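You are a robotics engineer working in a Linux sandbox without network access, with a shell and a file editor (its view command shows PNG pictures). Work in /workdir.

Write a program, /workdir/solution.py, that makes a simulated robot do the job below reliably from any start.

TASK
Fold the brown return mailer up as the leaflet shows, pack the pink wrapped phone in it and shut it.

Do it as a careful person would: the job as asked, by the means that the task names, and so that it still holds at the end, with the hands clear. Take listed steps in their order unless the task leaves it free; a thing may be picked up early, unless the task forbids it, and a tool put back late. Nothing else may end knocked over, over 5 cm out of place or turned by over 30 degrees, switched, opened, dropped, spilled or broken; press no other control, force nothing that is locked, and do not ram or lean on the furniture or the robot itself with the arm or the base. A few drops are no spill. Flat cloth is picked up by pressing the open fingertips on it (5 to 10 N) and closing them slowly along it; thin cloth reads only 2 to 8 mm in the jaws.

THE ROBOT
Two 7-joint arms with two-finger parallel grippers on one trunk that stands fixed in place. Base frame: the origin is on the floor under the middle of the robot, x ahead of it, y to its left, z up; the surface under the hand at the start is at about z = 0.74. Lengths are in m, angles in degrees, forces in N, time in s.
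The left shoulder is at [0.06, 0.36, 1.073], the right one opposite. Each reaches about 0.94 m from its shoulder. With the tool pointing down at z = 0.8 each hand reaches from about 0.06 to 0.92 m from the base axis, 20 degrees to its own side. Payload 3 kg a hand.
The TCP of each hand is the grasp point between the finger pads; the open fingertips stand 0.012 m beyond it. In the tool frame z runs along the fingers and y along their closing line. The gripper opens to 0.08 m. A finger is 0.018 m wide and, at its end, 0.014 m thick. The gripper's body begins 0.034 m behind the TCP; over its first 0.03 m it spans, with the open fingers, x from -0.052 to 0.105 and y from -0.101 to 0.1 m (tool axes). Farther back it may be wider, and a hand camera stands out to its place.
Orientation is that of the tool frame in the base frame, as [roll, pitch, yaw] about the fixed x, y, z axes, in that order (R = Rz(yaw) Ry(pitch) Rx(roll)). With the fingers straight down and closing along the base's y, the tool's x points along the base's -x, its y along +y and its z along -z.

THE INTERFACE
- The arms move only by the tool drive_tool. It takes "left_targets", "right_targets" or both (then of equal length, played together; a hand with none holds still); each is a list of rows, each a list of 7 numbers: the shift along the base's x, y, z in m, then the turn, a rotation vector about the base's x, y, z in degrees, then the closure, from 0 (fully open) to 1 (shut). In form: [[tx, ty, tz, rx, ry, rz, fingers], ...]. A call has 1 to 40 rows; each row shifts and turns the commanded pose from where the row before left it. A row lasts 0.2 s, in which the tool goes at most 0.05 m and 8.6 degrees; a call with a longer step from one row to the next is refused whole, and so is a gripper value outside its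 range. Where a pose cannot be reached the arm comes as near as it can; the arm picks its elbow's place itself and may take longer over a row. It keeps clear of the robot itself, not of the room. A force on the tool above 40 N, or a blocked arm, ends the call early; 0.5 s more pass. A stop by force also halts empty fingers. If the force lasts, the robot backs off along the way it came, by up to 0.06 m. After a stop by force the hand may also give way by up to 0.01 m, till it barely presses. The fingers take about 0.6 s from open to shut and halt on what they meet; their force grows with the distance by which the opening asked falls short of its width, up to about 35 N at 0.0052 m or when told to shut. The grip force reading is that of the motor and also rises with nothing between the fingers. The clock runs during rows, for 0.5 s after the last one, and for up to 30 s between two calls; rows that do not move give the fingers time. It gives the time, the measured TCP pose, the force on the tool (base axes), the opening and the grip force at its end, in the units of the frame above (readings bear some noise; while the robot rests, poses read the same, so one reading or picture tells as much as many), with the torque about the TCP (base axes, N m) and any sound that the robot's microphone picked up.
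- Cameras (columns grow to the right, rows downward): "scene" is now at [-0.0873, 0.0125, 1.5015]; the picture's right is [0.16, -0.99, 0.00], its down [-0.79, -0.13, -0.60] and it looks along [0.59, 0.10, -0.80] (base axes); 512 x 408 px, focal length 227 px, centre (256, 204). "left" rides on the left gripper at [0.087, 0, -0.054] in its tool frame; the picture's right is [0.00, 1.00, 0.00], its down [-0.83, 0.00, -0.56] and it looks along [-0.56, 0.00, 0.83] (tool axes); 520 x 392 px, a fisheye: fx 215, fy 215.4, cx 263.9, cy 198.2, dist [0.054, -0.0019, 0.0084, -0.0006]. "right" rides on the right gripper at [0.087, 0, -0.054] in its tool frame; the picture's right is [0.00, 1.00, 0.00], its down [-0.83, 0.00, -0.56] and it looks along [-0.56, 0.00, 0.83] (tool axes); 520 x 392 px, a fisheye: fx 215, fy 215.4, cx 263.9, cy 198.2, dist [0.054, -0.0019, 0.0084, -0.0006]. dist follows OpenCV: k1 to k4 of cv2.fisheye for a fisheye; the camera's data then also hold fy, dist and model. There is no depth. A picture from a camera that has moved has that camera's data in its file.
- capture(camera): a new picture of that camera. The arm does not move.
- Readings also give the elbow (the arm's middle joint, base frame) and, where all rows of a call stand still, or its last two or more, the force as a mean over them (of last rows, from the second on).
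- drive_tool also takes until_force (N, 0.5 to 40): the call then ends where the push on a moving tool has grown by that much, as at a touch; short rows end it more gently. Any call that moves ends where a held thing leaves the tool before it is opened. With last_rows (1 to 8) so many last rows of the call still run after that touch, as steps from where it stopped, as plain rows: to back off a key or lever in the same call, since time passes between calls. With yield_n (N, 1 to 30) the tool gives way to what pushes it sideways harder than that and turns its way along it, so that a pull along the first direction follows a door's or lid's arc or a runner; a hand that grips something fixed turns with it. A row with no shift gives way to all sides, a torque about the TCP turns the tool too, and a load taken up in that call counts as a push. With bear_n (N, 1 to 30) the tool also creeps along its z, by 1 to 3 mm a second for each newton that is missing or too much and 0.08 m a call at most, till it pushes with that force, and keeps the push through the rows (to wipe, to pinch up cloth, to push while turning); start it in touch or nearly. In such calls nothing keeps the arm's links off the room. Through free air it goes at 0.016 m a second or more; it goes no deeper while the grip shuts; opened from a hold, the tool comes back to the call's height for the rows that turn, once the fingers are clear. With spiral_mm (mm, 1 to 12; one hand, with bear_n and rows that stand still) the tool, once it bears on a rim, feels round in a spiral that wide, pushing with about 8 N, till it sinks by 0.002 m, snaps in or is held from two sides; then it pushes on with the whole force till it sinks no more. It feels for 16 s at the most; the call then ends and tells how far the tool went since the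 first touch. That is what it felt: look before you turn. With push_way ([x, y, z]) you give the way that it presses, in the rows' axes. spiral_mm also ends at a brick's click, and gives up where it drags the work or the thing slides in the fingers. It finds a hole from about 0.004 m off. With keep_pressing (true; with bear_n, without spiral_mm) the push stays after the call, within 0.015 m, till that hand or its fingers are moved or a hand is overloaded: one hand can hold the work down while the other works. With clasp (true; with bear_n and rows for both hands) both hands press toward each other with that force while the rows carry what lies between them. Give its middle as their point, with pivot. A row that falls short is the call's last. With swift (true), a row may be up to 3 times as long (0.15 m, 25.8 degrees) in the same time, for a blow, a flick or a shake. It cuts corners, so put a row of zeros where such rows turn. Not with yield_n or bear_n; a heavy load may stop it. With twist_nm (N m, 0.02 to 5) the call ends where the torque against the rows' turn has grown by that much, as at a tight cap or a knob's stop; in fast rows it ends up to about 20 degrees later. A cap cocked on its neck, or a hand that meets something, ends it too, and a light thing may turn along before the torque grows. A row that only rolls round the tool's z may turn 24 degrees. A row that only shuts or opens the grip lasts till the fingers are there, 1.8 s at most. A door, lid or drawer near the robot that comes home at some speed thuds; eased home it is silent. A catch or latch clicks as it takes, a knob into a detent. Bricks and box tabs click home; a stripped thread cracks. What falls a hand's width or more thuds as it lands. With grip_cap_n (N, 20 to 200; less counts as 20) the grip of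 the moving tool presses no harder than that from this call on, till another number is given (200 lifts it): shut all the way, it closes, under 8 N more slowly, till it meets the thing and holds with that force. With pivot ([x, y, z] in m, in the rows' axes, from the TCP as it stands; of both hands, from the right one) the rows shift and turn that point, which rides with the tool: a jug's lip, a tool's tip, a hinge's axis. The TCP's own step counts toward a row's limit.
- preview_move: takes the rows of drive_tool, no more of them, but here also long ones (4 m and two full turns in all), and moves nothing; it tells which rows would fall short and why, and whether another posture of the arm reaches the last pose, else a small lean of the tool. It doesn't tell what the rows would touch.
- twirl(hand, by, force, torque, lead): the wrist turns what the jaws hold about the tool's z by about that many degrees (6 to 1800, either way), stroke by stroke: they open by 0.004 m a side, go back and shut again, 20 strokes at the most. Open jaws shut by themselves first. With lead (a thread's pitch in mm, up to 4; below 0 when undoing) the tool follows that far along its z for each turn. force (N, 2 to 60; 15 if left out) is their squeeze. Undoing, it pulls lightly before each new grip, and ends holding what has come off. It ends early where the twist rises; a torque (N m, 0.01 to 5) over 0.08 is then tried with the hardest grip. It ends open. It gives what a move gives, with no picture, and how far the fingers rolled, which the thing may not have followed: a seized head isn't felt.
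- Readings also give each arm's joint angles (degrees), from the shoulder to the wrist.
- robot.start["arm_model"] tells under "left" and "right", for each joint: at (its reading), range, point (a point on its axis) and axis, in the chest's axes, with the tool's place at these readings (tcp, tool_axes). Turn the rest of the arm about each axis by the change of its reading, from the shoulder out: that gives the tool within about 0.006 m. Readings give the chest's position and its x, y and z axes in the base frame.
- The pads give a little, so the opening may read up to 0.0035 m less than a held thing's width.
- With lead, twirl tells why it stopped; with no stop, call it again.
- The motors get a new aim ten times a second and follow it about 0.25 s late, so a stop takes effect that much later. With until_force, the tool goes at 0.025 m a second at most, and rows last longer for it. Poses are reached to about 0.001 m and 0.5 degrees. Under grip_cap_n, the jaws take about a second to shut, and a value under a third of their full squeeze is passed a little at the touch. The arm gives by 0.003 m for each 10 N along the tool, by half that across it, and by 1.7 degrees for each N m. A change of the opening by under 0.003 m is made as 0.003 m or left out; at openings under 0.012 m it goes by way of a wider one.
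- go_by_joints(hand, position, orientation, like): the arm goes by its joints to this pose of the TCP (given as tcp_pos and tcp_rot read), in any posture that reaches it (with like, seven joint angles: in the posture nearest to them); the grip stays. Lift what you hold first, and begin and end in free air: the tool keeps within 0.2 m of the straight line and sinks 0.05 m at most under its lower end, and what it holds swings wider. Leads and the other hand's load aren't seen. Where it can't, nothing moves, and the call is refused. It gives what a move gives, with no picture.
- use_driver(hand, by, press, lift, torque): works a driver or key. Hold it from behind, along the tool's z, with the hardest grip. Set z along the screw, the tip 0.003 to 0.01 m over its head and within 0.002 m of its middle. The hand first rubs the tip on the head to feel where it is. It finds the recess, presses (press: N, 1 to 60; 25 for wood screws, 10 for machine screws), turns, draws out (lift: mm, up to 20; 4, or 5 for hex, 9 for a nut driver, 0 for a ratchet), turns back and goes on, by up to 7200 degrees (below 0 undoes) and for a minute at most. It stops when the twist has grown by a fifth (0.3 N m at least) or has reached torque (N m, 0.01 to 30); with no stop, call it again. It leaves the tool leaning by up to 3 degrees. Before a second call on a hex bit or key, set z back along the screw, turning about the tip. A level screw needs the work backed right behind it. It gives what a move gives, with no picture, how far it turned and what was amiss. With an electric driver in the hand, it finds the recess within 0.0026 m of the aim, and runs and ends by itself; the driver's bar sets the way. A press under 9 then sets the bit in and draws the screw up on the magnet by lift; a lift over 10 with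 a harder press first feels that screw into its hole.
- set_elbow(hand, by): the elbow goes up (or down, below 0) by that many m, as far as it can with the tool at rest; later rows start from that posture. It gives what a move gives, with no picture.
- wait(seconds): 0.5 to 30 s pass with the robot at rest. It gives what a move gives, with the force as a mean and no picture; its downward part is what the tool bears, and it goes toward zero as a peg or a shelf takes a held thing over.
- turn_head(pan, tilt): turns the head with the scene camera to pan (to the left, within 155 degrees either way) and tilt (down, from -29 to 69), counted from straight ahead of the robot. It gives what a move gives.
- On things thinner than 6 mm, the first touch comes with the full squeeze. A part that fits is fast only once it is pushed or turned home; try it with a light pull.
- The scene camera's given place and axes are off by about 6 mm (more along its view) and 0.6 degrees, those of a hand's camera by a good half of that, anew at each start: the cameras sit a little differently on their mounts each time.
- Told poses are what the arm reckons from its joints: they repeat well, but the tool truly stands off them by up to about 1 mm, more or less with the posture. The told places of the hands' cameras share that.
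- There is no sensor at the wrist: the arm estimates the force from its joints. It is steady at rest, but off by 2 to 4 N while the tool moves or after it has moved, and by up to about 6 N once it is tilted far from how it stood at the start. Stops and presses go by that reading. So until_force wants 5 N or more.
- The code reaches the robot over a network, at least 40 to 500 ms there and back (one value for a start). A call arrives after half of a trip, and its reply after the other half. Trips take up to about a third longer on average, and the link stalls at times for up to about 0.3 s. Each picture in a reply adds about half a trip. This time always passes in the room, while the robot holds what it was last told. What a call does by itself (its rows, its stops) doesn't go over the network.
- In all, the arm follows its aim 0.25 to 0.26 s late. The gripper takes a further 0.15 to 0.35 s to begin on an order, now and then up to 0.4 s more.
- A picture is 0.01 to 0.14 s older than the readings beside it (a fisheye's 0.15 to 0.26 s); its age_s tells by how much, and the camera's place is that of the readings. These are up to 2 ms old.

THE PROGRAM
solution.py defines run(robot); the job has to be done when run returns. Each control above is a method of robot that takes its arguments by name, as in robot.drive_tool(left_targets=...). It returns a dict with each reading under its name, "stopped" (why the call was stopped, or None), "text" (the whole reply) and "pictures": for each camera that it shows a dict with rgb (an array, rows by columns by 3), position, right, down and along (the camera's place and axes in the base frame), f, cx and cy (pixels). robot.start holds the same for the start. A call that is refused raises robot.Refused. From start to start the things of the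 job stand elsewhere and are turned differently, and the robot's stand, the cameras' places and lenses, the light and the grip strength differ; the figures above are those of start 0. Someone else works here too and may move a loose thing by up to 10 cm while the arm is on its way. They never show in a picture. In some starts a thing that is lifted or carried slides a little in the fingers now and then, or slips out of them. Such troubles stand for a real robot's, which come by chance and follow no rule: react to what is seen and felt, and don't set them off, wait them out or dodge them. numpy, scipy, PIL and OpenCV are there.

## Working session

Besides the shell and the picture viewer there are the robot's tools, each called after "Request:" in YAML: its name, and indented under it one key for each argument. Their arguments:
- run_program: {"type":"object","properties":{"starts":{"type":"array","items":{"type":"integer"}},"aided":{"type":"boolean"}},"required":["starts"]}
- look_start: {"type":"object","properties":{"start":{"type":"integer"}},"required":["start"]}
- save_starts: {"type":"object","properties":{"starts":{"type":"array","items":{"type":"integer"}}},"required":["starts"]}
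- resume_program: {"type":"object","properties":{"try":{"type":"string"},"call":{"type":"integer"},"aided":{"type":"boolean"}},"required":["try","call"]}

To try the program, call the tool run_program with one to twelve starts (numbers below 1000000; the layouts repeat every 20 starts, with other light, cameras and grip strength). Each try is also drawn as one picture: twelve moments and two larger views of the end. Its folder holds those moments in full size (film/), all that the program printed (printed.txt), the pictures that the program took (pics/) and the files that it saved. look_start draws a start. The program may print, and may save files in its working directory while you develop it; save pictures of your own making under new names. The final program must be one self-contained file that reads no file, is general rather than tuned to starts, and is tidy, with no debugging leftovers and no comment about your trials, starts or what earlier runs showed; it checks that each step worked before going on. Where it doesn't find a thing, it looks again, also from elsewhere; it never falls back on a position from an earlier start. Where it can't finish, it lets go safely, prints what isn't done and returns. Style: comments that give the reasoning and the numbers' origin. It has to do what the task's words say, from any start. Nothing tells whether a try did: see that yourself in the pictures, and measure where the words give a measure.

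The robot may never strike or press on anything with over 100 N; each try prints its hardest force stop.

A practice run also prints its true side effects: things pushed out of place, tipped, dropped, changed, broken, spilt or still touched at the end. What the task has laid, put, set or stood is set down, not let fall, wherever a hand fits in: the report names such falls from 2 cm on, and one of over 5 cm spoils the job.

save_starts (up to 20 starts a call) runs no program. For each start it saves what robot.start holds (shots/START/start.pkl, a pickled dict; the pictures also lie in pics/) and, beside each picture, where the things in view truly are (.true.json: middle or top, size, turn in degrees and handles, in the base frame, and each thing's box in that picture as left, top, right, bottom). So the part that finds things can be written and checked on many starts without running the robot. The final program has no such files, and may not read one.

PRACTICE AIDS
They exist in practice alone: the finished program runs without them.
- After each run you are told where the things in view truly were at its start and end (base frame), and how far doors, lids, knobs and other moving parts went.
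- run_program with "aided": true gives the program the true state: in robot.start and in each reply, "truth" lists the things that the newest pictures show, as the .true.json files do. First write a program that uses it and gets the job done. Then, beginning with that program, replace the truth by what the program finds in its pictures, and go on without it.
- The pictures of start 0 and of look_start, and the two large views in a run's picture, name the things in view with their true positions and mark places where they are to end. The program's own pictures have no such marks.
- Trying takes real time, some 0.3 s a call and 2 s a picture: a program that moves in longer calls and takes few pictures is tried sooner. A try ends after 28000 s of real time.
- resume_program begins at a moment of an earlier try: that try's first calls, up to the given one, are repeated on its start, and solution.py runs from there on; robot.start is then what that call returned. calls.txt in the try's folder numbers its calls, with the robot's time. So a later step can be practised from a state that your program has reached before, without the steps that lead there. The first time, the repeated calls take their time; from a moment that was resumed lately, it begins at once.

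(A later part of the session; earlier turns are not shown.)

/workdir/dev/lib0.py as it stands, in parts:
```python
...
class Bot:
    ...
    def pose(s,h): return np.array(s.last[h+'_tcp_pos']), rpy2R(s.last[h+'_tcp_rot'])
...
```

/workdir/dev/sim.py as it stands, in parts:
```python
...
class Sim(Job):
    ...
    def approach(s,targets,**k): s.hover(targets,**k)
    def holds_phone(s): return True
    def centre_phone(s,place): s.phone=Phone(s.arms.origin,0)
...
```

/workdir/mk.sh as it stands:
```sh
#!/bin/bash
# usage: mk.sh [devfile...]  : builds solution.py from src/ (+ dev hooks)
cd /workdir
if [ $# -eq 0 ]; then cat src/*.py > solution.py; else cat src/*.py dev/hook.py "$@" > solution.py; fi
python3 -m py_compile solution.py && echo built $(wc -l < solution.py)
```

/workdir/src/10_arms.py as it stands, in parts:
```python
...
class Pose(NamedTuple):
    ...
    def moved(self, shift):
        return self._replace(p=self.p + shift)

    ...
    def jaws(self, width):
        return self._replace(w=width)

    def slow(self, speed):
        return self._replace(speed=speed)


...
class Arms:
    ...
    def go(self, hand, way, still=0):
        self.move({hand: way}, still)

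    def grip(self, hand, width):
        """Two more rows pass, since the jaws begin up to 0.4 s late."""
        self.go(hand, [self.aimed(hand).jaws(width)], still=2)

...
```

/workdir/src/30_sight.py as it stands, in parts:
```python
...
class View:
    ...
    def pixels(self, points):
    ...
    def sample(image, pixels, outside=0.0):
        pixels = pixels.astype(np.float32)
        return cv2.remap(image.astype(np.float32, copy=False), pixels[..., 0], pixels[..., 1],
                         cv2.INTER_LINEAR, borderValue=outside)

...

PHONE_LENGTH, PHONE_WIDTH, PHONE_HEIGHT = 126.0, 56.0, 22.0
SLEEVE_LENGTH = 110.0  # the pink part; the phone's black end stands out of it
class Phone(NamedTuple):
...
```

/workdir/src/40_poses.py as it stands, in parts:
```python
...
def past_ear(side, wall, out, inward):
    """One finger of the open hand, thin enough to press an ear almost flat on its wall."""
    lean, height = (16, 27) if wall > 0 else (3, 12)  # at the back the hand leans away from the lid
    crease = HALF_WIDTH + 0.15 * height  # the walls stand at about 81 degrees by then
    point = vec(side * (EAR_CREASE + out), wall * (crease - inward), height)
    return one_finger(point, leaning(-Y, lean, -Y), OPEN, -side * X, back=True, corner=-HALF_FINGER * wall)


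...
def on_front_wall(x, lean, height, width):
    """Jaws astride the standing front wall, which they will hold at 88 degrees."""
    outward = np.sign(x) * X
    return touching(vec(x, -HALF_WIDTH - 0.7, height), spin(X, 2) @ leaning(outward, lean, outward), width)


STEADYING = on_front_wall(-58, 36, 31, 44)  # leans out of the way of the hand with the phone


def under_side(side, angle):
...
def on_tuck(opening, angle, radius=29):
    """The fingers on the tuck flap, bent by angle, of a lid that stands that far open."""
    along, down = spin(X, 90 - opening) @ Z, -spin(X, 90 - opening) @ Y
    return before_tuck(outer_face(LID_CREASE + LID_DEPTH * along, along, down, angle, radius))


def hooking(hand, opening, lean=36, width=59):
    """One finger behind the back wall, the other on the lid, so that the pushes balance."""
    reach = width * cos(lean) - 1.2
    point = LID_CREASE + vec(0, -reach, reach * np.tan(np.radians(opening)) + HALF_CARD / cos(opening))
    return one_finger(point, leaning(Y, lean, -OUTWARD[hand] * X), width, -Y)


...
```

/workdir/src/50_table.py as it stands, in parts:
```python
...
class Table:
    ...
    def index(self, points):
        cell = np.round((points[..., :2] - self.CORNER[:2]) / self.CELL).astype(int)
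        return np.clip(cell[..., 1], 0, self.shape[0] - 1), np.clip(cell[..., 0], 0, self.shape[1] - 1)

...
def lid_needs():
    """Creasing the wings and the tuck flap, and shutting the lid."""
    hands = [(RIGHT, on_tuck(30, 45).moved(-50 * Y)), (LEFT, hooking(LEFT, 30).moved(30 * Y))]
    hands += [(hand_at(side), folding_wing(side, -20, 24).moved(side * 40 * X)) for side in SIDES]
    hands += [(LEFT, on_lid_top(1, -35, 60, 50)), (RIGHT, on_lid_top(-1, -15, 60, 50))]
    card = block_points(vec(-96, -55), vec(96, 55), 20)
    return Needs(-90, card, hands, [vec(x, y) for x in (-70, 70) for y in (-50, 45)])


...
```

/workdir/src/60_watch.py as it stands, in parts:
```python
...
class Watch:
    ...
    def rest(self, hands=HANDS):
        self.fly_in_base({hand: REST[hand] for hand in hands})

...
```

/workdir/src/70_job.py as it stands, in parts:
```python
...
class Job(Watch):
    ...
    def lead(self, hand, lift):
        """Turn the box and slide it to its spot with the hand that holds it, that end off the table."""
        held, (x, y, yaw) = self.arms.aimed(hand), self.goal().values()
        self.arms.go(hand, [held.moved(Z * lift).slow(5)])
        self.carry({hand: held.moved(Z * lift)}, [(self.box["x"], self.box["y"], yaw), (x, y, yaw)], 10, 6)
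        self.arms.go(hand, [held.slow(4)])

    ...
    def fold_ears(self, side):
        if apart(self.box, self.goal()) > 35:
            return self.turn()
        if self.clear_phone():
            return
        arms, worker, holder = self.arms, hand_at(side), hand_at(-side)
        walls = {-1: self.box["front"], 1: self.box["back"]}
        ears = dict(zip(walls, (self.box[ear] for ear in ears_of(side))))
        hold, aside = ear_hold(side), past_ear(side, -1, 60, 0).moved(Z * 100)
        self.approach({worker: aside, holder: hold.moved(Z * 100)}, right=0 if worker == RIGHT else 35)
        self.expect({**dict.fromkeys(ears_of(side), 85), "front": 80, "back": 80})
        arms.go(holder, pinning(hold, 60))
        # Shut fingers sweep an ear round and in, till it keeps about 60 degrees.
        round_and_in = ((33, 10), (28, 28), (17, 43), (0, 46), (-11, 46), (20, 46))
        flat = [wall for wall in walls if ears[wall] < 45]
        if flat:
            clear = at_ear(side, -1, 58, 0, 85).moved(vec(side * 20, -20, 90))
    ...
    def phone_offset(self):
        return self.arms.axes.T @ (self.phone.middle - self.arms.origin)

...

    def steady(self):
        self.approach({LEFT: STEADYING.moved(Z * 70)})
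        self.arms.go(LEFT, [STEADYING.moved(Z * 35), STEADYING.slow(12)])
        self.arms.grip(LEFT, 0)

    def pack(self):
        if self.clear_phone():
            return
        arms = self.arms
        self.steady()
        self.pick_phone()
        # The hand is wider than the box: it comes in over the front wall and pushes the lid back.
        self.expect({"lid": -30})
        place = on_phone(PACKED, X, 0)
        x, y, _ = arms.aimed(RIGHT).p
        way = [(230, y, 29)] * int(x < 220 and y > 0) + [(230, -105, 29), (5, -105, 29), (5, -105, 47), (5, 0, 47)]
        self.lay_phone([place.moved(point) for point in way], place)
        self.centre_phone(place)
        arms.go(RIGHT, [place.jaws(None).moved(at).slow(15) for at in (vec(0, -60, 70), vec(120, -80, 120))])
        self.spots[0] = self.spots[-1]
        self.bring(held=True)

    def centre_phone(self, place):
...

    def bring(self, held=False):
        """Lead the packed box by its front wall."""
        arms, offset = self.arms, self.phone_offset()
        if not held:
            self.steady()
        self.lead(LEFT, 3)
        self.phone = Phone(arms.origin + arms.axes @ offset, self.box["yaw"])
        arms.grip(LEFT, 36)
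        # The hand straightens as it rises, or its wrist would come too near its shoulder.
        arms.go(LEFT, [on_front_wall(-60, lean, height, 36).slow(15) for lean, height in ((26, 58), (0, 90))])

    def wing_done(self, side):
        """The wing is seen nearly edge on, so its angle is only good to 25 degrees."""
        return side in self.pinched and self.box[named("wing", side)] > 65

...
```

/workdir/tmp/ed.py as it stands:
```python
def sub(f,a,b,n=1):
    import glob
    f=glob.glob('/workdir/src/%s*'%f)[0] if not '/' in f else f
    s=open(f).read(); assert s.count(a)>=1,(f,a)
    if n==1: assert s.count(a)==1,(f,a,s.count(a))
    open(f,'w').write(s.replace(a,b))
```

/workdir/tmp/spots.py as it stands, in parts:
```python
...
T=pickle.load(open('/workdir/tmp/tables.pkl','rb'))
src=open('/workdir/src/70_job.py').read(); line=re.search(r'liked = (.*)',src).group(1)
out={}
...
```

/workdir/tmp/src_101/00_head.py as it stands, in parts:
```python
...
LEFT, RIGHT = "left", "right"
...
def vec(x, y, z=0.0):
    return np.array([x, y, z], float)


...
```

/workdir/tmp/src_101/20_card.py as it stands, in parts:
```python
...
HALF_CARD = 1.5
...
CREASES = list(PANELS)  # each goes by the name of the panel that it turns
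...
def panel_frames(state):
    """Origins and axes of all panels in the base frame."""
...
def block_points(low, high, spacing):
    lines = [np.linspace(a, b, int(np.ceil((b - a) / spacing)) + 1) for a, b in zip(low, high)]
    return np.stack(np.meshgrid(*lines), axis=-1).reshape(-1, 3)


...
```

```bash
cd /workdir; export OMP_NUM_THREADS=1; python3 - <<'P'
exec(open('tmp/ed.py').read())
sub('30','''PHONE_LENGTH, PHONE_WIDTH, PHONE_HEIGHT = ''','''def lid_by_print(views, state):
    """The lid's angle at which two cameras see the same print on it.

    The box's outline hardly changes over the lid's last 15 degrees, but this is good to one.
    """
    spots, lid = block_points(vec(-70, 10, -HALF_CARD), vec(70, 92, -HALF_CARD), 1.5), CREASES.index("lid")
    prints = [cv2.GaussianBlur(view.picture["rgb"][..., 2].astype(np.float32), (0, 0), 1) for view in views]

    def likeness(angle):
        origins, axes = panel_frames(dict(state, lid=angle))
        points = origins[lid] + spots @ axes[lid].T
        return np.corrcoef([view.sample(image, view.pixels(points)[None])[0] for view, image in zip(views, prints)])[0, 1]

    return max(np.arange(30.0, 100), key=likeness)


PHONE_LENGTH, PHONE_WIDTH, PHONE_HEIGHT = ''')
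sub('50','''    hands = [(RIGHT, on_tuck(30, 45).moved(-50 * Y)), (LEFT, hooking(LEFT, 30).moved(30 * Y))]''','''    hands = [(RIGHT, on_tuck(30, 45).moved(-50 * Y)), (LEFT, hooking(LEFT, 30).moved(30 * Y)), (LEFT, STEADYING)]''')
sub('70','''        arms, offset = self.arms, self.phone_offset()
''','''        arms, offset = self.arms, self.phone_offset()
        self.rest([RIGHT])
''')
P
sed -i 's/    def holds_phone(s): return True/    def holds_phone(s): return True\n    def shut(s): return s.box["lid"]>90/' dev/sim.py
(python3 dev/sim.py "[0,1,2,3,4,5,6,7,8,9]" > tmp/s1.txt &  python3 dev/sim.py "[10,11,12,13,14,15,16,17,18,19]" > tmp/s2.txt; wait); cat tmp/s1.txt tmp/s2.txt | grep -v "^  t[0-9]" | grep -B1 "^  \|SNAG"; cat tmp/traj.py
```

```text
1 ['460,110', '465,60', '450,90'] S:18/30 park 649,-258,150 S:18/30 T:16/14
  RESET left start_afresh:5<hover:2
Trying again to fold the lid's wings: a pose is out of reach
  RESET left start_afresh:5<hover:2
Trying again to fold the lid's wings: a pose is out of reach
  RESET left start_afresh:5<hover:2
Trying again to fold the lid's wings: a pose is out of reach
  RESET left start_afresh:5<hover:2
Trying again to fold the lid's wings: a pose is out of reach
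SNAG fold the lid's wings it does not work after several tries
2 ['410,110', '445,90', '400,10'] t:11/9 park 616,-231,180 t:11/9
  bring:10<pack:15 SHORT l 2
  hover:2<fold_wing:8 SHORT l 4
  start_afresh:4<hover:2 SHORT l 6
  let_go:10 SHORT l 40
--
5 ['450,110', '465,70', '440,60'] S:19/34 park 618,-253,180 S:19/34 t:19/17
  roll_over:22<fold_side:27 SHORT l 2
--
8 ['460,110', '465,130', '450,90'] t:16/14 park 664,-153,180 t:16/14
  hover:2<feel_table:9 SHORT l 9
9 ['450,110', '465,90', '450,90'] t:10/38 park 646,-227,150 t:10/38 S:17/30 t:17/15
  RESET left start_afresh:5<hover:2
Trying again to fold the lid's wings: a pose is out of reach
  RESET left start_afresh:5<hover:2
Trying again to fold the lid's wings: a pose is out of reach
  RESET left start_afresh:5<hover:2
Trying again to fold the lid's wings: a pose is out of reach
  RESET left start_afresh:5<hover:2
Trying again to fold the lid's wings: a pose is out of reach
SNAG fold the lid's wings it does not work after several tries
10 ['430,110', '435,60', '400,-10'] T:11/9 park 596,-256,270 T:11/9
  hover:2<feel_table:9 SHORT l 2
  bring:10<pack:15 SHORT l 13
  hover:2<fold_wing:8 SHORT l 49
11 ['450,110', '465,60', '440,70'] t:16/14 park 643,-263,150 t:16/14
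  hover:2<slide:8 SHORT r 2
--
13 ['460,110', '475,90', '450,90'] S:6/24 park 360,-184,270 S:6/24 t:22/20
  straighten_back:9<fold_side:26 SHORT r 5
  RESET left start_afresh:5<look_out:5
  RESET right start_afresh:5<look_out:5
14 ['400,110', '405,90', '370,10'] T:5/55 park 600,-222,180 T:5/55 t:18/52 S:19/36 t:21/19
  look_out:5 SHORT l 94; SHORT r 65
  fold_ears:30 SHORT l 28
  bring:10<pack:15 SHORT l 79
  start_afresh:4<look_out:5 SHORT l 96; SHORT r 17; gap 10 R3; hh 1 1.2
--
17 ['450,110', '465,90', '450,90'] t:10/8 park 669,-214,150 t:10/8
  RESET left start_afresh:5<hover:2
18 ['520,180', '455,260', '460,140'] t:7/41 S:14/36 t:26/24
  hover:2<slide:8 SHORT l 315
  start_afresh:4<hover:2 SHORT l 67
  RESET left start_afresh:5<hover:2
Trying again to fold the lid's wings: a pose is out of reach
  RESET left start_afresh:5<hover:2
Trying again to fold the lid's wings: a pose is out of reach
  RESET left start_afresh:5<hover:2
Trying again to fold the lid's wings: a pose is out of reach
  RESET left start_afresh:5<hover:2
Trying again to fold the lid's wings: a pose is out of reach
SNAG fold the lid's wings it does not work after several tries
19 ['420,110', '445,110', '410,10'] S:15/30 park 606,-234,300 S:15/30 t:19/17
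  look_out:5 SHORT l 9
  bring:10<pack:15 SHORT l 2
  hover:2<fold_wing:8 SHORT l 22
  start_afresh:4<hover:2 SHORT l 2
  let_go:10 SHORT l 35
__name__='x'
exec(open('/workdir/dev/sim.py').read())
r=rehearse(int(sys.argv[1]),show=False)
last=None; keep=sys.argv[2].split(','); h=sys.argv[3]; prevq=None; on=False
for i,(wh,q,w) in enumerate(r.rec):
    nxt=r.rec[i+1][0] if i+1<len(r.rec) else None
    if any(k in wh for k in keep): on=True
    elif not wh.startswith('look_out'): on=False
    if on and nxt!=wh and (prevq is None or np.abs(q[h]-prevq).max()>8):
        print(wh,fi(q[h]),'sw%.0f'%swivel(h,q[h]),fi(chain(h,q[h])[2]-vec(0,0,740))); prevq=q[h]
```

```bash
cd /workdir; export OMP_NUM_THREADS=1; python3 - <<'P'
exec(open('tmp/ed.py').read())
sub('50',', (LEFT, STEADYING)]',']')
a=open('src/70_job.py').read(); i=a.index('    def bring(self, held=False):'); j=a.index('    def wing_done(self, side):')
a=a[:i]+'''    def bring(self):
        """Lead the packed box by its front wall."""
        self.rest([RIGHT])
        self.take_front_wall(LEADING)
        offset = self.phone_offset()
        self.lead(LEFT, 3)
        self.phone = Phone(self.arms.origin + self.arms.axes @ offset, self.box["yaw"])
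        self.arms.grip(LEFT, 36)
        self.arms.go(LEFT, [LEADING.jaws(None).moved(Z * 45).slow(15)])

'''+a[j:]
open('src/70_job.py','w').write(a)
sub('70','''    def steady(self):
        self.approach({LEFT: STEADYING.moved(Z * 70)})
        self.arms.go(LEFT, [STEADYING.moved(Z * 35), STEADYING.slow(12)])
''','''    def take_front_wall(self, pose):
        self.approach({LEFT: pose.moved(Z * 70)})
        self.arms.go(LEFT, [pose.moved(Z * 35), pose.slow(12)])
''')
sub('70','        self.steady()\n','        self.take_front_wall(STEADYING)\n')
sub('70','''        self.spots[0] = self.spots[-1]
        self.bring(held=True)
''','''        arms.grip(LEFT, 36)
        # The hand straightens as it rises, or its wrist would come too near its shoulder.
        arms.go(LEFT, [on_front_wall(x, lean, height, 36).slow(15) for x, lean, height in ((-60, 28, 58), (-110, 10, 90))])
''')
sub('40','''STEADYING = on_front_wall(-58, 36, 31, 44)  # leans out of the way of the hand with the phone
''','''STEADYING = on_front_wall(-58, 36, 31, 44)  # leans out of the way of the hand with the phone
LEADING = on_front_wall(-30, 4, 31, 36)  # beside the notch; the inner finger stays over the phone
''')
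P
(python3 dev/sim.py "[0,1,2,3,4,5,6,7,8,9]" > tmp/s1.txt &  python3 dev/sim.py "[10,11,12,13,14,15,16,17,18,19]" > tmp/s2.txt; wait); cat tmp/s1.txt tmp/s2.txt | grep -v "^  t[0-9]" | grep -B1 "^  \|SNAG"; python3 tmp/traj.py 14 fold_ears left
```

```text
5 ['450,110', '465,70', '430,90'] S:19/34 park 618,-253,180 S:19/34 t:19/17
  roll_over:22<fold_side:27 SHORT l 2
--
8 ['460,110', '465,130', '430,90'] t:16/14 park 664,-153,180 t:16/14
  hover:2<feel_table:9 SHORT l 9
--
10 ['430,110', '435,60', '400,90'] T:11/9 park 596,-256,270 T:11/9
  hover:2<feel_table:9 SHORT l 2
11 ['450,110', '465,60', '430,90'] t:16/14 park 643,-263,150 t:16/14
  hover:2<slide:8 SHORT r 2
--
13 ['460,110', '475,90', '430,90'] S:6/24 park 360,-184,270 S:6/24 t:22/20
  straighten_back:9<fold_side:26 SHORT r 5
14 ['400,110', '405,90', '370,90'] T:5/55 park 600,-222,180 T:5/55 t:18/52 S:19/36 t:21/19
  look_out:5 SHORT l 3
  fold_ears:30 SHORT l 28
--
17 ['450,110', '465,90', '430,90'] t:10/8 park 669,-214,150 t:10/8
  RESET left start_afresh:5<hover:2
18 ['520,180', '455,260', '460,140'] t:7/41 S:14/36 t:26/24
  hover:2<slide:8 SHORT l 315
  start_afresh:4<hover:2 SHORT l 67
19 ['420,110', '445,110', '370,90'] S:15/30 park 606,-234,300 S:15/30 t:19/17
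  look_out:5 SHORT l 9
14 ['400,110', '405,90', '370,90'] T:5/55 park 600,-222,180 T:5/55 t:18/52 S:19/36 t:21/19
hover:2<fold_ears:9 112,-30,-98,155,-73,33,78 sw30 412,190,110
fold_ears:11 129,-51,-120,148,-101,42,94 sw45 412,190,10
fold_ears:30 84,-42,-80,165,-75,44,70 sw42 382,250,140
look_out:5 82,-60,-75,155,-56,60,-37 sw60 423,251,220
hover:2<fold_ears:9 44,-17,-41,173,-35,21,36 sw11 360,294,125
fold_ears:17 66,-32,-87,173,43,36,33 sw32 317,273,120
fold_ears:20 113,-48,-125,149,43,25,31 sw42 430,253,30
fold_ears:23 43,-17,-41,173,-34,20,35 sw11 360,294,125
fold_ears:25 50,7,-26,168,24,4,-1 sw-3 380,268,65
fold_ears:27 44,18,-4,160,48,-1,-9 sw-1 368,203,25
fold_ears:29 26,17,2,162,49,-3,-21 sw1 384,268,25
fold_ears:27 20,25,18,151,64,-18,-29 sw8 441,203,36
fold_ears:29 -1,24,27,161,45,-24,-22 sw11 425,268,36
fold_ears:30 66,-0,-41,170,51,-8,-26 sw0 401,297,108
look_out:5 163,23,-148,158,35,45,-102 sw-13 423,250,220
```

```bash
cd /workdir; python3 - <<'P'
exec(open('tmp/ed.py').read())
sub('70','past_ear(side, -1, 60, 0).moved(Z * 100)','past_ear(side, -1, 60, 0).moved(vec(0, 35, 100))')
P
OMP_NUM_THREADS=1 python3 dev/sim.py "[14,2,17]"; echo "CHEAT=False" > dev/c1.py; ./mk.sh dev/job.py dev/c1.py
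```

```text
14 ['400,110', '405,90', '370,90'] T:5/55 park 600,-222,180 T:5/55 t:18/52 S:19/36 t:21/19
  look_out:5 SHORT l 3
  t986 137
2 ['410,110', '445,90', '370,120'] t:11/9 park 576,-231,180 t:11/9
  t844 112
17 ['450,110', '465,90', '430,90'] t:10/8 park 669,-214,150 t:10/8
  t845 113
built 2085
```

Request:
run_program:
  starts: [14,19,2,18]
  aided: true

```text
start 14: the program ran to its end; ended at 328 s after 232 calls; force stops 0; side effects: none; picture: runs/103_start14/film.png
truly, at the start (base frame, m): brown return mailer middle [0.422, 0.246, 0.741], turned -151.0 degrees; pink wrapped phone middle [0.46, -0.082, 0.751], turned -178.0 degrees; brown return mailer inside top [0.424, 0.242, 0.743], turned -151.0 degrees; brown return mailer tuck flap middle [0.527, 0.058, 0.741], turned to -0.0 degrees (shut 90.0, open 0.0); brown return mailer right lid wing middle [0.409, 0.069, 0.741], turned to 0.0 degrees (shut 90.0, open 0.0); brown return mailer left front ear middle [0.485, 0.364, 0.741], turned to -0.0 degrees (shut 90.0, open 0.0); brown return mailer front wall middle [0.386, 0.31, 0.741], turned to 0.0 degrees (shut 90.0, open 0.0); brown return mailer lid middle [0.494, 0.118, 0.741], turned to -0.0 degrees (shut 90.0, open 0.0); brown return mailer left outer wall middle [0.524, 0.302, 0.741], turned to -0.0 degrees (shut 90.0, open 0.0); leaflet middle [0.706, 0.124, 0.873], turned -89.0 degrees; brown return mailer left wall top middle [0.546, 0.315, 0.741], turned to 0.0 degrees (shut 90.0, open 0.0); brown return mailer left inner wall middle [0.568, 0.327, 0.741], turned to 0.0 degrees (shut 90.0, open 0.0); brown return mailer right back ear middle [0.36, 0.128, 0.741], turned to 0.0 degrees (shut 90.0, open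 0.0); brown return mailer right front ear middle [0.289, 0.255, 0.741], turned to -0.0 degrees (shut 90.0, open 0.0); brown return mailer back wall middle [0.459, 0.181, 0.741], turned to -0.0 degrees (shut 90.0, open 0.0); brown return mailer left lid wing middle [0.58, 0.164, 0.741], turned to 0.0 degrees (shut 90.0, open 0.0)
truly, at the end (base frame, m): brown return mailer middle [0.355, 0.409, 0.741], turned -143.0 degrees; pink wrapped phone middle [0.6, -0.191, 0.751], turned 180.0 degrees; brown return mailer inside top [0.357, 0.406, 0.743], turned -143.0 degrees; brown return mailer left front ear middle [0.399, 0.535, 0.742], turned to 1.1 degrees (shut 90.0, open 0.0); brown return mailer right lid wing middle [0.367, 0.232, 0.742], turned to 0.0 degrees (shut 90.0, open 0.0); brown return mailer left outer wall middle [0.447, 0.48, 0.742], turned to 0.4 degrees (shut 90.0, open 0.0); brown return mailer left wall top middle [0.467, 0.495, 0.742], turned to 0.2 degrees (shut 90.0, open 0.0); brown return mailer tuck flap middle [0.485, 0.238, 0.742], turned to -0.0 degrees (shut 90.0, open 0.0); brown return mailer lid middle [0.443, 0.293, 0.742], turned to 0.2 degrees (shut 90.0, open 0.0); brown return mailer left inner wall middle [0.487, 0.511, 0.742], turned to 0.1 degrees (shut 90.0, open 0.0); brown return mailer right back ear middle [0.31, 0.284, 0.742], turned to 1.0 degrees (shut 90.0, open 0.0); brown return mailer front wall middle [0.31, 0.468, 0.742], turned to 0.3 degrees (shut 90.0, open 0.0); brown return mailer back wall middle [0.4, 0.35, 0.742], turned to 0.0 degrees (shut 90.0, open 0.0); brown return mailer left back ear middle [0.488, 0.419, 0.742], turned to 0.6 degrees (shut 90.0, open 0.0); brown return mailer left lid wing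 middle [0.522, 0.351, 0.742], turned to 0.0 degrees (shut 90.0, open 0.0); brown return mailer right outer wall middle [0.262, 0.339, 0.742], turned to 0.9 degrees (shut 90.0, open 0.0)
truly, parts that move: brown return mailer tuck flap turns from 90 (shut) to 0 (open) degrees: -0 at the start, -0 to -0 on the way, -0 at the end; brown return mailer right lid wing turns from 90 (shut) to 0 (open) degrees: 0 at the start, 0 to 0 on the way, 0 at the end; brown return mailer left front ear turns from 90 (shut) to 0 (open) degrees: -0 at the start, -0 to 1.3 on the way, 1.1 at the end; brown return mailer front wall turns from 90 (shut) to 0 (open) degrees: 0 at the start, 0 to 0.4 on the way, 0.3 at the end; brown return mailer lid turns from 90 (shut) to 0 (open) degrees: -0 at the start, -0 to 3.7 on the way, 0.2 at the end; brown return mailer left outer wall turns from 90 (shut) to 0 (open) degrees: -0 at the start, -0.5 to 1.5 on the way, 0.4 at the end; brown return mailer left wall top turns from 90 (shut) to 0 (open) degrees: 0 at the start, 0 to 0.2 on the way, 0.2 at the end; brown return mailer left inner wall turns from 90 (shut) to 0 (open) degrees: 0 at the start, 0 to 0.1 on the way, 0.1 at the end
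  spots ['400,110', '405,90', '360,90'] tab 740.5,740.5
 2:n54 422,246,-151   ;Trying again to slide the blank to a free spot: a pose is out of reach
 2:n75 422,246,-151   ; 2:n99 422,247,-151   ; 2:n123 422,260,-152   ; 2:n147 421,261,-152   ; 2:n172 421,263,-153   ; 2:n196 412,268,-157   ; 2:n217 355,410,-142   ;Trying again to slide the blank to a free spot: stopped in row 8 (left hand): the arm was blocked (arm near the other arm); the commanded pose is now the measured one
 2:n231 355,410,-142   ;NOT DONE slide the blank to a free spot it does not work after several tries

start 19: the program ran to its end; ended at 554 s after 271 calls; force stops 0; side effects: none; picture: runs/103_start19/film.png
truly, at the start (base frame, m): brown return mailer middle [0.358, 0.084, 0.741], turned -77.0 degrees; pink wrapped phone middle [0.436, -0.154, 0.751], turned 120.0 degrees; brown return mailer inside top [0.362, 0.085, 0.743], turned -77.0 degrees; brown return mailer left lid wing middle [0.48, 0.213, 0.741], turned to 0.0 degrees (shut 90.0, open 0.0); tape dispenser middle [0.81, -0.23, 0.776], turned -98.0 degrees; brown return mailer left back ear middle [0.403, 0.21, 0.741], turned to 0.0 degrees (shut 90.0, open 0.0); red front shell middle [0.464, -0.318, 0.751], turned -90.0 degrees; leaflet middle [0.736, 0.17, 0.873], turned -98.0 degrees; brown return mailer lid middle [0.501, 0.118, 0.741], turned to -0.0 degrees (shut 90.0, open 0.0); brown return mailer tuck flap middle [0.568, 0.133, 0.741], turned to -0.0 degrees (shut 90.0, open 0.0); brown return mailer left inner wall middle [0.32, 0.247, 0.741], turned to 0.0 degrees (shut 90.0, open 0.0); brown return mailer left wall top middle [0.326, 0.222, 0.741], turned to 0.0 degrees (shut 90.0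, open 0.0); brown return mailer left outer wall middle [0.332, 0.197, 0.741], turned to -0.0 degrees (shut 90.0, open 0.0); brown return mailer back wall middle [0.43, 0.101, 0.741], turned to -0.0 degrees (shut 90.0, open 0.0); green keypad board middle [0.464, -0.403, 0.754], turned -90.0 degrees; brown return mailer left front ear middle [0.262, 0.176, 0.741], turned to -0.0 degrees (shut 90.0, open 0.0)
truly, at the end (base frame, m): brown return mailer middle [0.365, -0.005, 0.742], turned -53.0 degrees; pink wrapped phone middle [0.615, -0.245, 0.751], turned 120.0 degrees; brown return mailer inside top [0.368, -0.003, 0.743], turned -53.0 degrees; brown return mailer left lid wing middle [0.423, 0.162, 0.742], turned to 0.0 degrees (shut 90.0, open 0.0); brown return mailer right front ear middle [0.375, -0.138, 0.742], turned to 0.1 degrees (shut 90.0, open 0.0); brown return mailer right outer wall middle [0.435, -0.097, 0.742], turned to 0.2 degrees (shut 90.0, open 0.0); brown return mailer right wall top middle [0.451, -0.118, 0.742], turned to 1.2 degrees (shut 90.0, open 0.0); brown return mailer right inner wall middle [0.466, -0.138, 0.743], turned to 1.2 degrees (shut 90.0, open 0.0); brown return mailer left back ear middle [0.355, 0.128, 0.742], turned to 0.1 degrees (shut 90.0, open 0.0); brown return mailer lid middle [0.481, 0.084, 0.742], turned to 0.0 degrees (shut 90.0, open 0.0); brown return mailer right back ear middle [0.49, -0.05, 0.742], turned to 0.1 degrees (shut 90.0, open 0.0); brown return mailer front wall middle [0.306, -0.05, 0.742], turned to 0.1 degrees (shut 90.0, open 0.0); brown return mailer left wall top middle [0.279, 0.108, 0.743], turned to 1.2 degrees (shut 90.0, open 0.0); brown return mailer left outer wall middle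 [0.294, 0.087, 0.742], turned to 1.1 degrees (shut 90.0, open 0.0); brown return mailer left inner wall middle [0.263, 0.127, 0.744], turned to 1.2 degrees (shut 90.0, open 0.0); brown return mailer back wall middle [0.424, 0.04, 0.742], turned to -0.0 degrees (shut 90.0, open 0.0)
truly, parts that move: brown return mailer left lid wing turns from 90 (shut) to 0 (open) degrees: 0 at the start, 0 to 0 on the way, 0 at the end; brown return mailer left back ear turns from 90 (shut) to 0 (open) degrees: 0 at the start, 0 to 0.1 on the way, 0.1 at the end; brown return mailer lid turns from 90 (shut) to 0 (open) degrees: -0 at the start, -0 to -0 on the way, 0 at the end; brown return mailer tuck flap turns from 90 (shut) to 0 (open) degrees: -0 at the start, -0 to -0 on the way, -0 at the end; brown return mailer left inner wall turns from 90 (shut) to 0 (open) degrees: 0 at the start, -0.1 to 8.8 on the way, 1.2 at the end; brown return mailer left wall top turns from 90 (shut) to 0 (open) degrees: 0 at the start, 0 to 8.4 on the way, 1.2 at the end; brown return mailer left outer wall turns from 90 (shut) to 0 (open) degrees: -0 at the start, -0 to 3.8 on the way, 1.1 at the end; brown return mailer back wall turns from 90 (shut) to 0 (open) degrees: -0 at the start, -0 to 0.1 on the way, -0 at the end
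  spots ['420,110', '445,90', '370,90'] tab 740.0,740.0
 2:n59 358,85,-77   ; 2:n84 356,95,-83   ; 2:n112 354,89,-89   ; 2:n147 355,45,-90   ; 2:n172 355,29,-89   ; 2:n197 356,19,-85   ; 2:n223 357,15,-85   ; 2:n249 365,-5,-61   ; 2:n269 365,-5,-53   ;NOT DONE slide the blank to a free spot it does not work after several tries

start 2: the program ran to its end; ended at 878 s after 459 calls; force stops 0; side effects: none; picture: runs/103_start2/film.png
truly, at the start (base frame, m): brown return mailer middle [0.411, 0.101, 0.741], turned -28.0 degrees; pink wrapped phone middle [0.456, -0.101, 0.751], turned 1.0 degrees; brown return mailer inside top [0.413, 0.105, 0.743], turned -28.0 degrees; brown return mailer tuck flap middle [0.513, 0.291, 0.741], turned to -0.0 degrees (shut 90.0, open 0.0); brown return mailer lid middle [0.48, 0.231, 0.741], turned to -0.0 degrees (shut 90.0, open 0.0); brown return mailer left lid wing middle [0.395, 0.278, 0.741], turned to 0.0 degrees (shut 90.0, open 0.0); brown return mailer right inner wall middle [0.558, 0.023, 0.741], turned to 0.0 degrees (shut 90.0, open 0.0); brown return mailer right front ear middle [0.476, -0.015, 0.741], turned to -0.0 degrees (shut 90.0, open 0.0); brown return mailer right wall top middle [0.536, 0.035, 0.741], turned to 0.0 degrees (shut 90.0, open 0.0); brown return mailer right lid wing middle [0.567, 0.186, 0.741], turned to 0.0 degrees (shut 90.0, open 0.0); brown return mailer right outer wall middle [0.513, 0.047, 0.741], turned to -0.0 degrees (shut 90.0, open 0.0); brown return mailer back wall middle [0.446, 0.167, 0.741], turned to -0.0 degrees (shut 90.0, open 0.0); leaflet middle [0.726, 0.158, 0.873], turned -99.0 degrees; brown return mailer left back ear middle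 [0.347, 0.218, 0.741], turned to 0.0 degrees (shut 90.0, open 0.0); red front shell middle [0.464, -0.318, 0.751], turned -90.0 degrees; tape dispenser middle [0.81, -0.23, 0.776], turned -98.0 degrees
truly, at the end (base frame, m): brown return mailer inside top [0.362, 0.091, 0.743], turned -90.0 degrees; brown return mailer left wall top middle [0.358, 0.181, 0.786], turned to 94.8 degrees (shut 90.0, open 0.0); brown return mailer right wall top middle [0.359, 0.0, 0.787], turned to 89.5 degrees (shut 90.0, open 0.0); brown return mailer left outer wall middle [0.358, 0.184, 0.764], turned to 89.4 degrees (shut 90.0, open 0.0); brown return mailer right outer wall middle [0.359, -0.003, 0.764], turned to 89.4 degrees (shut 90.0, open 0.0); brown return mailer left lid wing middle [0.357, 0.169, 0.769], turned to 103.3 degrees (shut 90.0, open 0.0); brown return mailer right lid wing middle [0.358, 0.012, 0.769], turned to 103.3 degrees (shut 90.0, open 0.0); brown return mailer left inner wall middle [0.358, 0.177, 0.764], turned to 84.3 degrees (shut 90.0, open 0.0); brown return mailer right inner wall middle [0.359, 0.004, 0.765], turned to 89.6 degrees (shut 90.0, open 0.0); brown return mailer lid middle [0.359, 0.091, 0.784], turned to 90.9 degrees (shut 90.0, open 0.0); brown return mailer back wall middle [0.409, 0.091, 0.764], turned to 91.5 degrees (shut 90.0, open 0.0); brown return mailer front wall middle [0.306, 0.09, 0.764], turned to 89.0 degrees (shut 90.0, open 0.0); red front shell middle [0.464, -0.318, 0.751], turned -90.0 degrees; white keypad middle [0.324, -0.318, 0.756], turned -90.0 degrees; leaflet middle [0.726, 0.158, 0.873], turned -99.0 degrees; green keypad board middle [0.464, -0.403, 0.754], turned -90.0 degrees
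truly, parts that move: brown return mailer tuck flap turns from 90 (shut) to 0 (open) degrees: -0 at the start, -0 to 118.4 on the way, 88.5 at the end; brown return mailer lid turns from 90 (shut) to 0 (open) degrees: -0 at the start, -62.3 to 90.9 on the way, 90.9 at the end; brown return mailer left lid wing turns from 90 (shut) to 0 (open) degrees: 0 at the start, -0.3 to 172 on the way, 103.3 at the end; brown return mailer right inner wall turns from 90 (shut) to 0 (open) degrees: 0 at the start, 0 to 97.3 on the way, 89.6 at the end; brown return mailer right front ear turns from 90 (shut) to 0 (open) degrees: -0 at the start, -26.3 to 168.3 on the way, 89.4 at the end; brown return mailer right wall top turns from 90 (shut) to 0 (open) degrees: 0 at the start, -0.1 to 99.1 on the way, 89.5 at the end; brown return mailer right lid wing turns from 90 (shut) to 0 (open) degrees: 0 at the start, 0 to 172 on the way, 103.3 at the end; brown return mailer right outer wall turns from 90 (shut) to 0 (open) degrees: -0 at the start, -0 to 90.6 on the way, 89.4 at the end
  spots ['410,110', '445,100', '360,90'] tab 740.4,740.2
 2:n49 411,101,-28   ; 2:n77 410,111,0   ; 3:n102 409,114,-0   fwall=86/87; 4:n131 409,114,-0   bwall=86/87; 5:n155 449,102,-90   ; 6:n190 450,101,-90   ; 7:n222 449,102,-90   ; 8:n267 448,102,-91   Rtop=90/90; 9:n309 447,101,-91 err -0.1,0.5,-1.1  Ltop=90/95;  glance -0.1,0.5,-1.1 -> -0.4,-0.2,-1.2; 10:n340 445,100,-91   ; 11:n365 359,91,-90   ; 12:n396 362,91,-92   ; 13:n426 365,89,-89 err 0.4,0.5,-0.9  tuck=62/61; 14:n459 358,91,-90   lid=91/91;DONE

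start 18: the program ran to its end; ended at 1050 s after 621 calls; force stops 3, the hardest at 41 N; side effects: none; picture: runs/103_start18/film.png
truly, at the start (base frame, m): brown return mailer middle [0.59, 0.121, 0.741], turned 167.0 degrees; pink wrapped phone middle [0.801, -0.131, 0.751], turned -29.0 degrees; brown return mailer inside top [0.589, 0.117, 0.743], turned 167.0 degrees; brown return mailer right front ear middle [0.497, 0.217, 0.741], turned to -0.0 degrees (shut 90.0, open 0.0); brown return mailer right wall top middle [0.452, 0.152, 0.741], turned to 0.0 degrees (shut 90.0, open 0.0); brown return mailer right inner wall middle [0.427, 0.158, 0.741], turned to 0.0 degrees (shut 90.0, open 0.0); brown return mailer right outer wall middle [0.477, 0.147, 0.741], turned to -0.0 degrees (shut 90.0, open 0.0); brown return mailer front wall middle [0.607, 0.193, 0.741], turned to 0.0 degrees (shut 90.0, open 0.0); brown return mailer tuck flap middle [0.542, -0.089, 0.741], turned to -0.0 degrees (shut 90.0, open 0.0); brown return mailer right back ear middle [0.465, 0.075, 0.741], turned to 0.0 degrees (shut 90.0, open 0.0); brown return mailer lid middle [0.558, -0.022, 0.741], turned to -0.0 degrees (shut 90.0, open 0.0); brown return mailer right lid wing middle [0.462, -0.002, 0.741], turned to 0.0 degrees (shut 90.0, open 0.0); brown return mailer back wall middle [0.574, 0.049, 0.741], turned to -0.0 degrees (shut 90.0, open 0.0); brown return mailer left front ear middle [0.715, 0.167, 0.741], turned to -0.0 degrees (shut 90.0, open 0.0); brown return mailer left lid wing middle [0.653, -0.045, 0.741], turned to 0.0 degrees (shut 90.0, open 0.0); brown return mailer left outer wall middle [0.703, 0.095, 0.741], turned to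 -0.0 degrees (shut 90.0, open 0.0)
truly, at the end (base frame, m): brown return mailer left wall top middle [0.459, 0.222, 0.786], turned to 94.8 degrees (shut 90.0, open 0.0); brown return mailer right wall top middle [0.455, 0.042, 0.787], turned to 83.2 degrees (shut 90.0, open 0.0); brown return mailer left outer wall middle [0.459, 0.225, 0.764], turned to 89.4 degrees (shut 90.0, open 0.0); brown return mailer left lid wing middle [0.458, 0.21, 0.769], turned to 103.3 degrees (shut 90.0, open 0.0); brown return mailer left inner wall middle [0.459, 0.218, 0.764], turned to 84.2 degrees (shut 90.0, open 0.0); brown return mailer right outer wall middle [0.455, 0.038, 0.764], turned to 89.4 degrees (shut 90.0, open 0.0); brown return mailer right inner wall middle [0.455, 0.045, 0.766], turned to 95.8 degrees (shut 90.0, open 0.0); brown return mailer right lid wing middle [0.455, 0.053, 0.769], turned to 103.3 degrees (shut 90.0, open 0.0); brown return mailer lid middle [0.458, 0.132, 0.784], turned to 91.2 degrees (shut 90.0, open 0.0); brown return mailer back wall middle [0.508, 0.131, 0.764], turned to 91.5 degrees (shut 90.0, open 0.0); brown return mailer front wall middle [0.405, 0.133, 0.764], turned to 89.1 degrees (shut 90.0, open 0.0); magnifying glass middle [0.672, 0.615, 0.749], turned -128.0 degrees; leaflet middle [0.872, 0.361, 0.873], turned -43.0 degrees
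truly, parts that move: brown return mailer right front ear turns from 90 (shut) to 0 (open) degrees: -0 at the start, -27.9 to 167.2 on the way, 89.4 at the end; brown return mailer right wall top turns from 90 (shut) to 0 (open) degrees: 0 at the start, -0.1 to 99 on the way, 83.2 at the end; brown return mailer right inner wall turns from 90 (shut) to 0 (open) degrees: 0 at the start, 0 to 106 on the way, 95.8 at the end; brown return mailer right outer wall turns from 90 (shut) to 0 (open) degrees: -0 at the start, -0 to 90.6 on the way, 89.4 at the end; brown return mailer front wall turns from 90 (shut) to 0 (open) degrees: 0 at the start, 0 to 146 on the way, 89.1 at the end; brown return mailer tuck flap turns from 90 (shut) to 0 (open) degrees: -0 at the start, -0.1 to 114.4 on the way, 88.2 at the end; brown return mailer right back ear turns from 90 (shut) to 0 (open) degrees: 0 at the start, -24.8 to 164.2 on the way, 89.4 at the end; brown return mailer lid turns from 90 (shut) to 0 (open) degrees: -0 at the start, -61.1 to 91.2 on the way, 91.2 at the end
  spots ['510,170', '455,260', '460,130'] tab 740.2,740.7
 2:n52 591,123,167   ; 2:n78 620,107,135   ; 2:n101 627,97,119   ; 2:n125 631,87,103   ; 2:n150 634,75,87   ; 2:n173 625,42,53 err 1.8,1.8,-0.2  ; 2:n196 510,173,0   ;Trying again to raise the front wall: stopped in row 22 (right hand): the force on the tool passed its limit at 41 N (the readings are from after the stop); the commanded pose is now the measured one
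 3:n220 512,204,-1   fwall=24/26;Trying again to raise the front wall: stopped in row 2 (right hand): the force on the tool passed its limit at 40 N (the readings are from after the stop); the commanded pose is now the measured one
 3:n241 510,204,-1   fwall=25/26;Trying again to raise the front wall: stopped in row 4 (right hand): the force on the tool passed its limit at 40 N (the readings are from after the stop); the commanded pose is now the measured one
 3:n261 509,204,-1   fwall=25/26; 3:n281 509,204,-1   fwall=87/87; 4:n310 509,202,-1   bwall=83/87; 5:n334 459,263,-90 err 0.1,2.7,-0.2  ; 6:n367 460,262,-90 err 1.2,2.3,0.0  ; 7:n395 460,262,-90 err 0.7,2.5,0.0  ; 8:n445 459,264,-90   Rtop=90/83; 9:n487 458,265,-90   Ltop=90/95; 10:n519 457,265,-90   ; 11:n544 459,131,-90   ; 12:n567 462,133,-94   ; 13:n595 464,131,-90   tuck=57/58; 14:n621 458,132,-91   lid=90/91;DONE
```

```bash
cd /workdir; ls; wc -l src/*.py; ls runs | tail -12
```

```text
__pycache__
dev
mk.sh
pics
rs.sh
runs
shots
solution.py
src
start0
tmp
   64 src/00_head.py
  239 src/10_arms.py
  157 src/20_card.py
  317 src/30_sight.py
  211 src/40_poses.py
  227 src/50_table.py
  250 src/60_watch.py
  507 src/70_job.py
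    9 src/90_run.py
 1981 total
100_start4
101_start0
101_start1
101_start2
102_start10
102_start15
102_start18
102_start2
103_start14
103_start18
103_start19
103_start2
```

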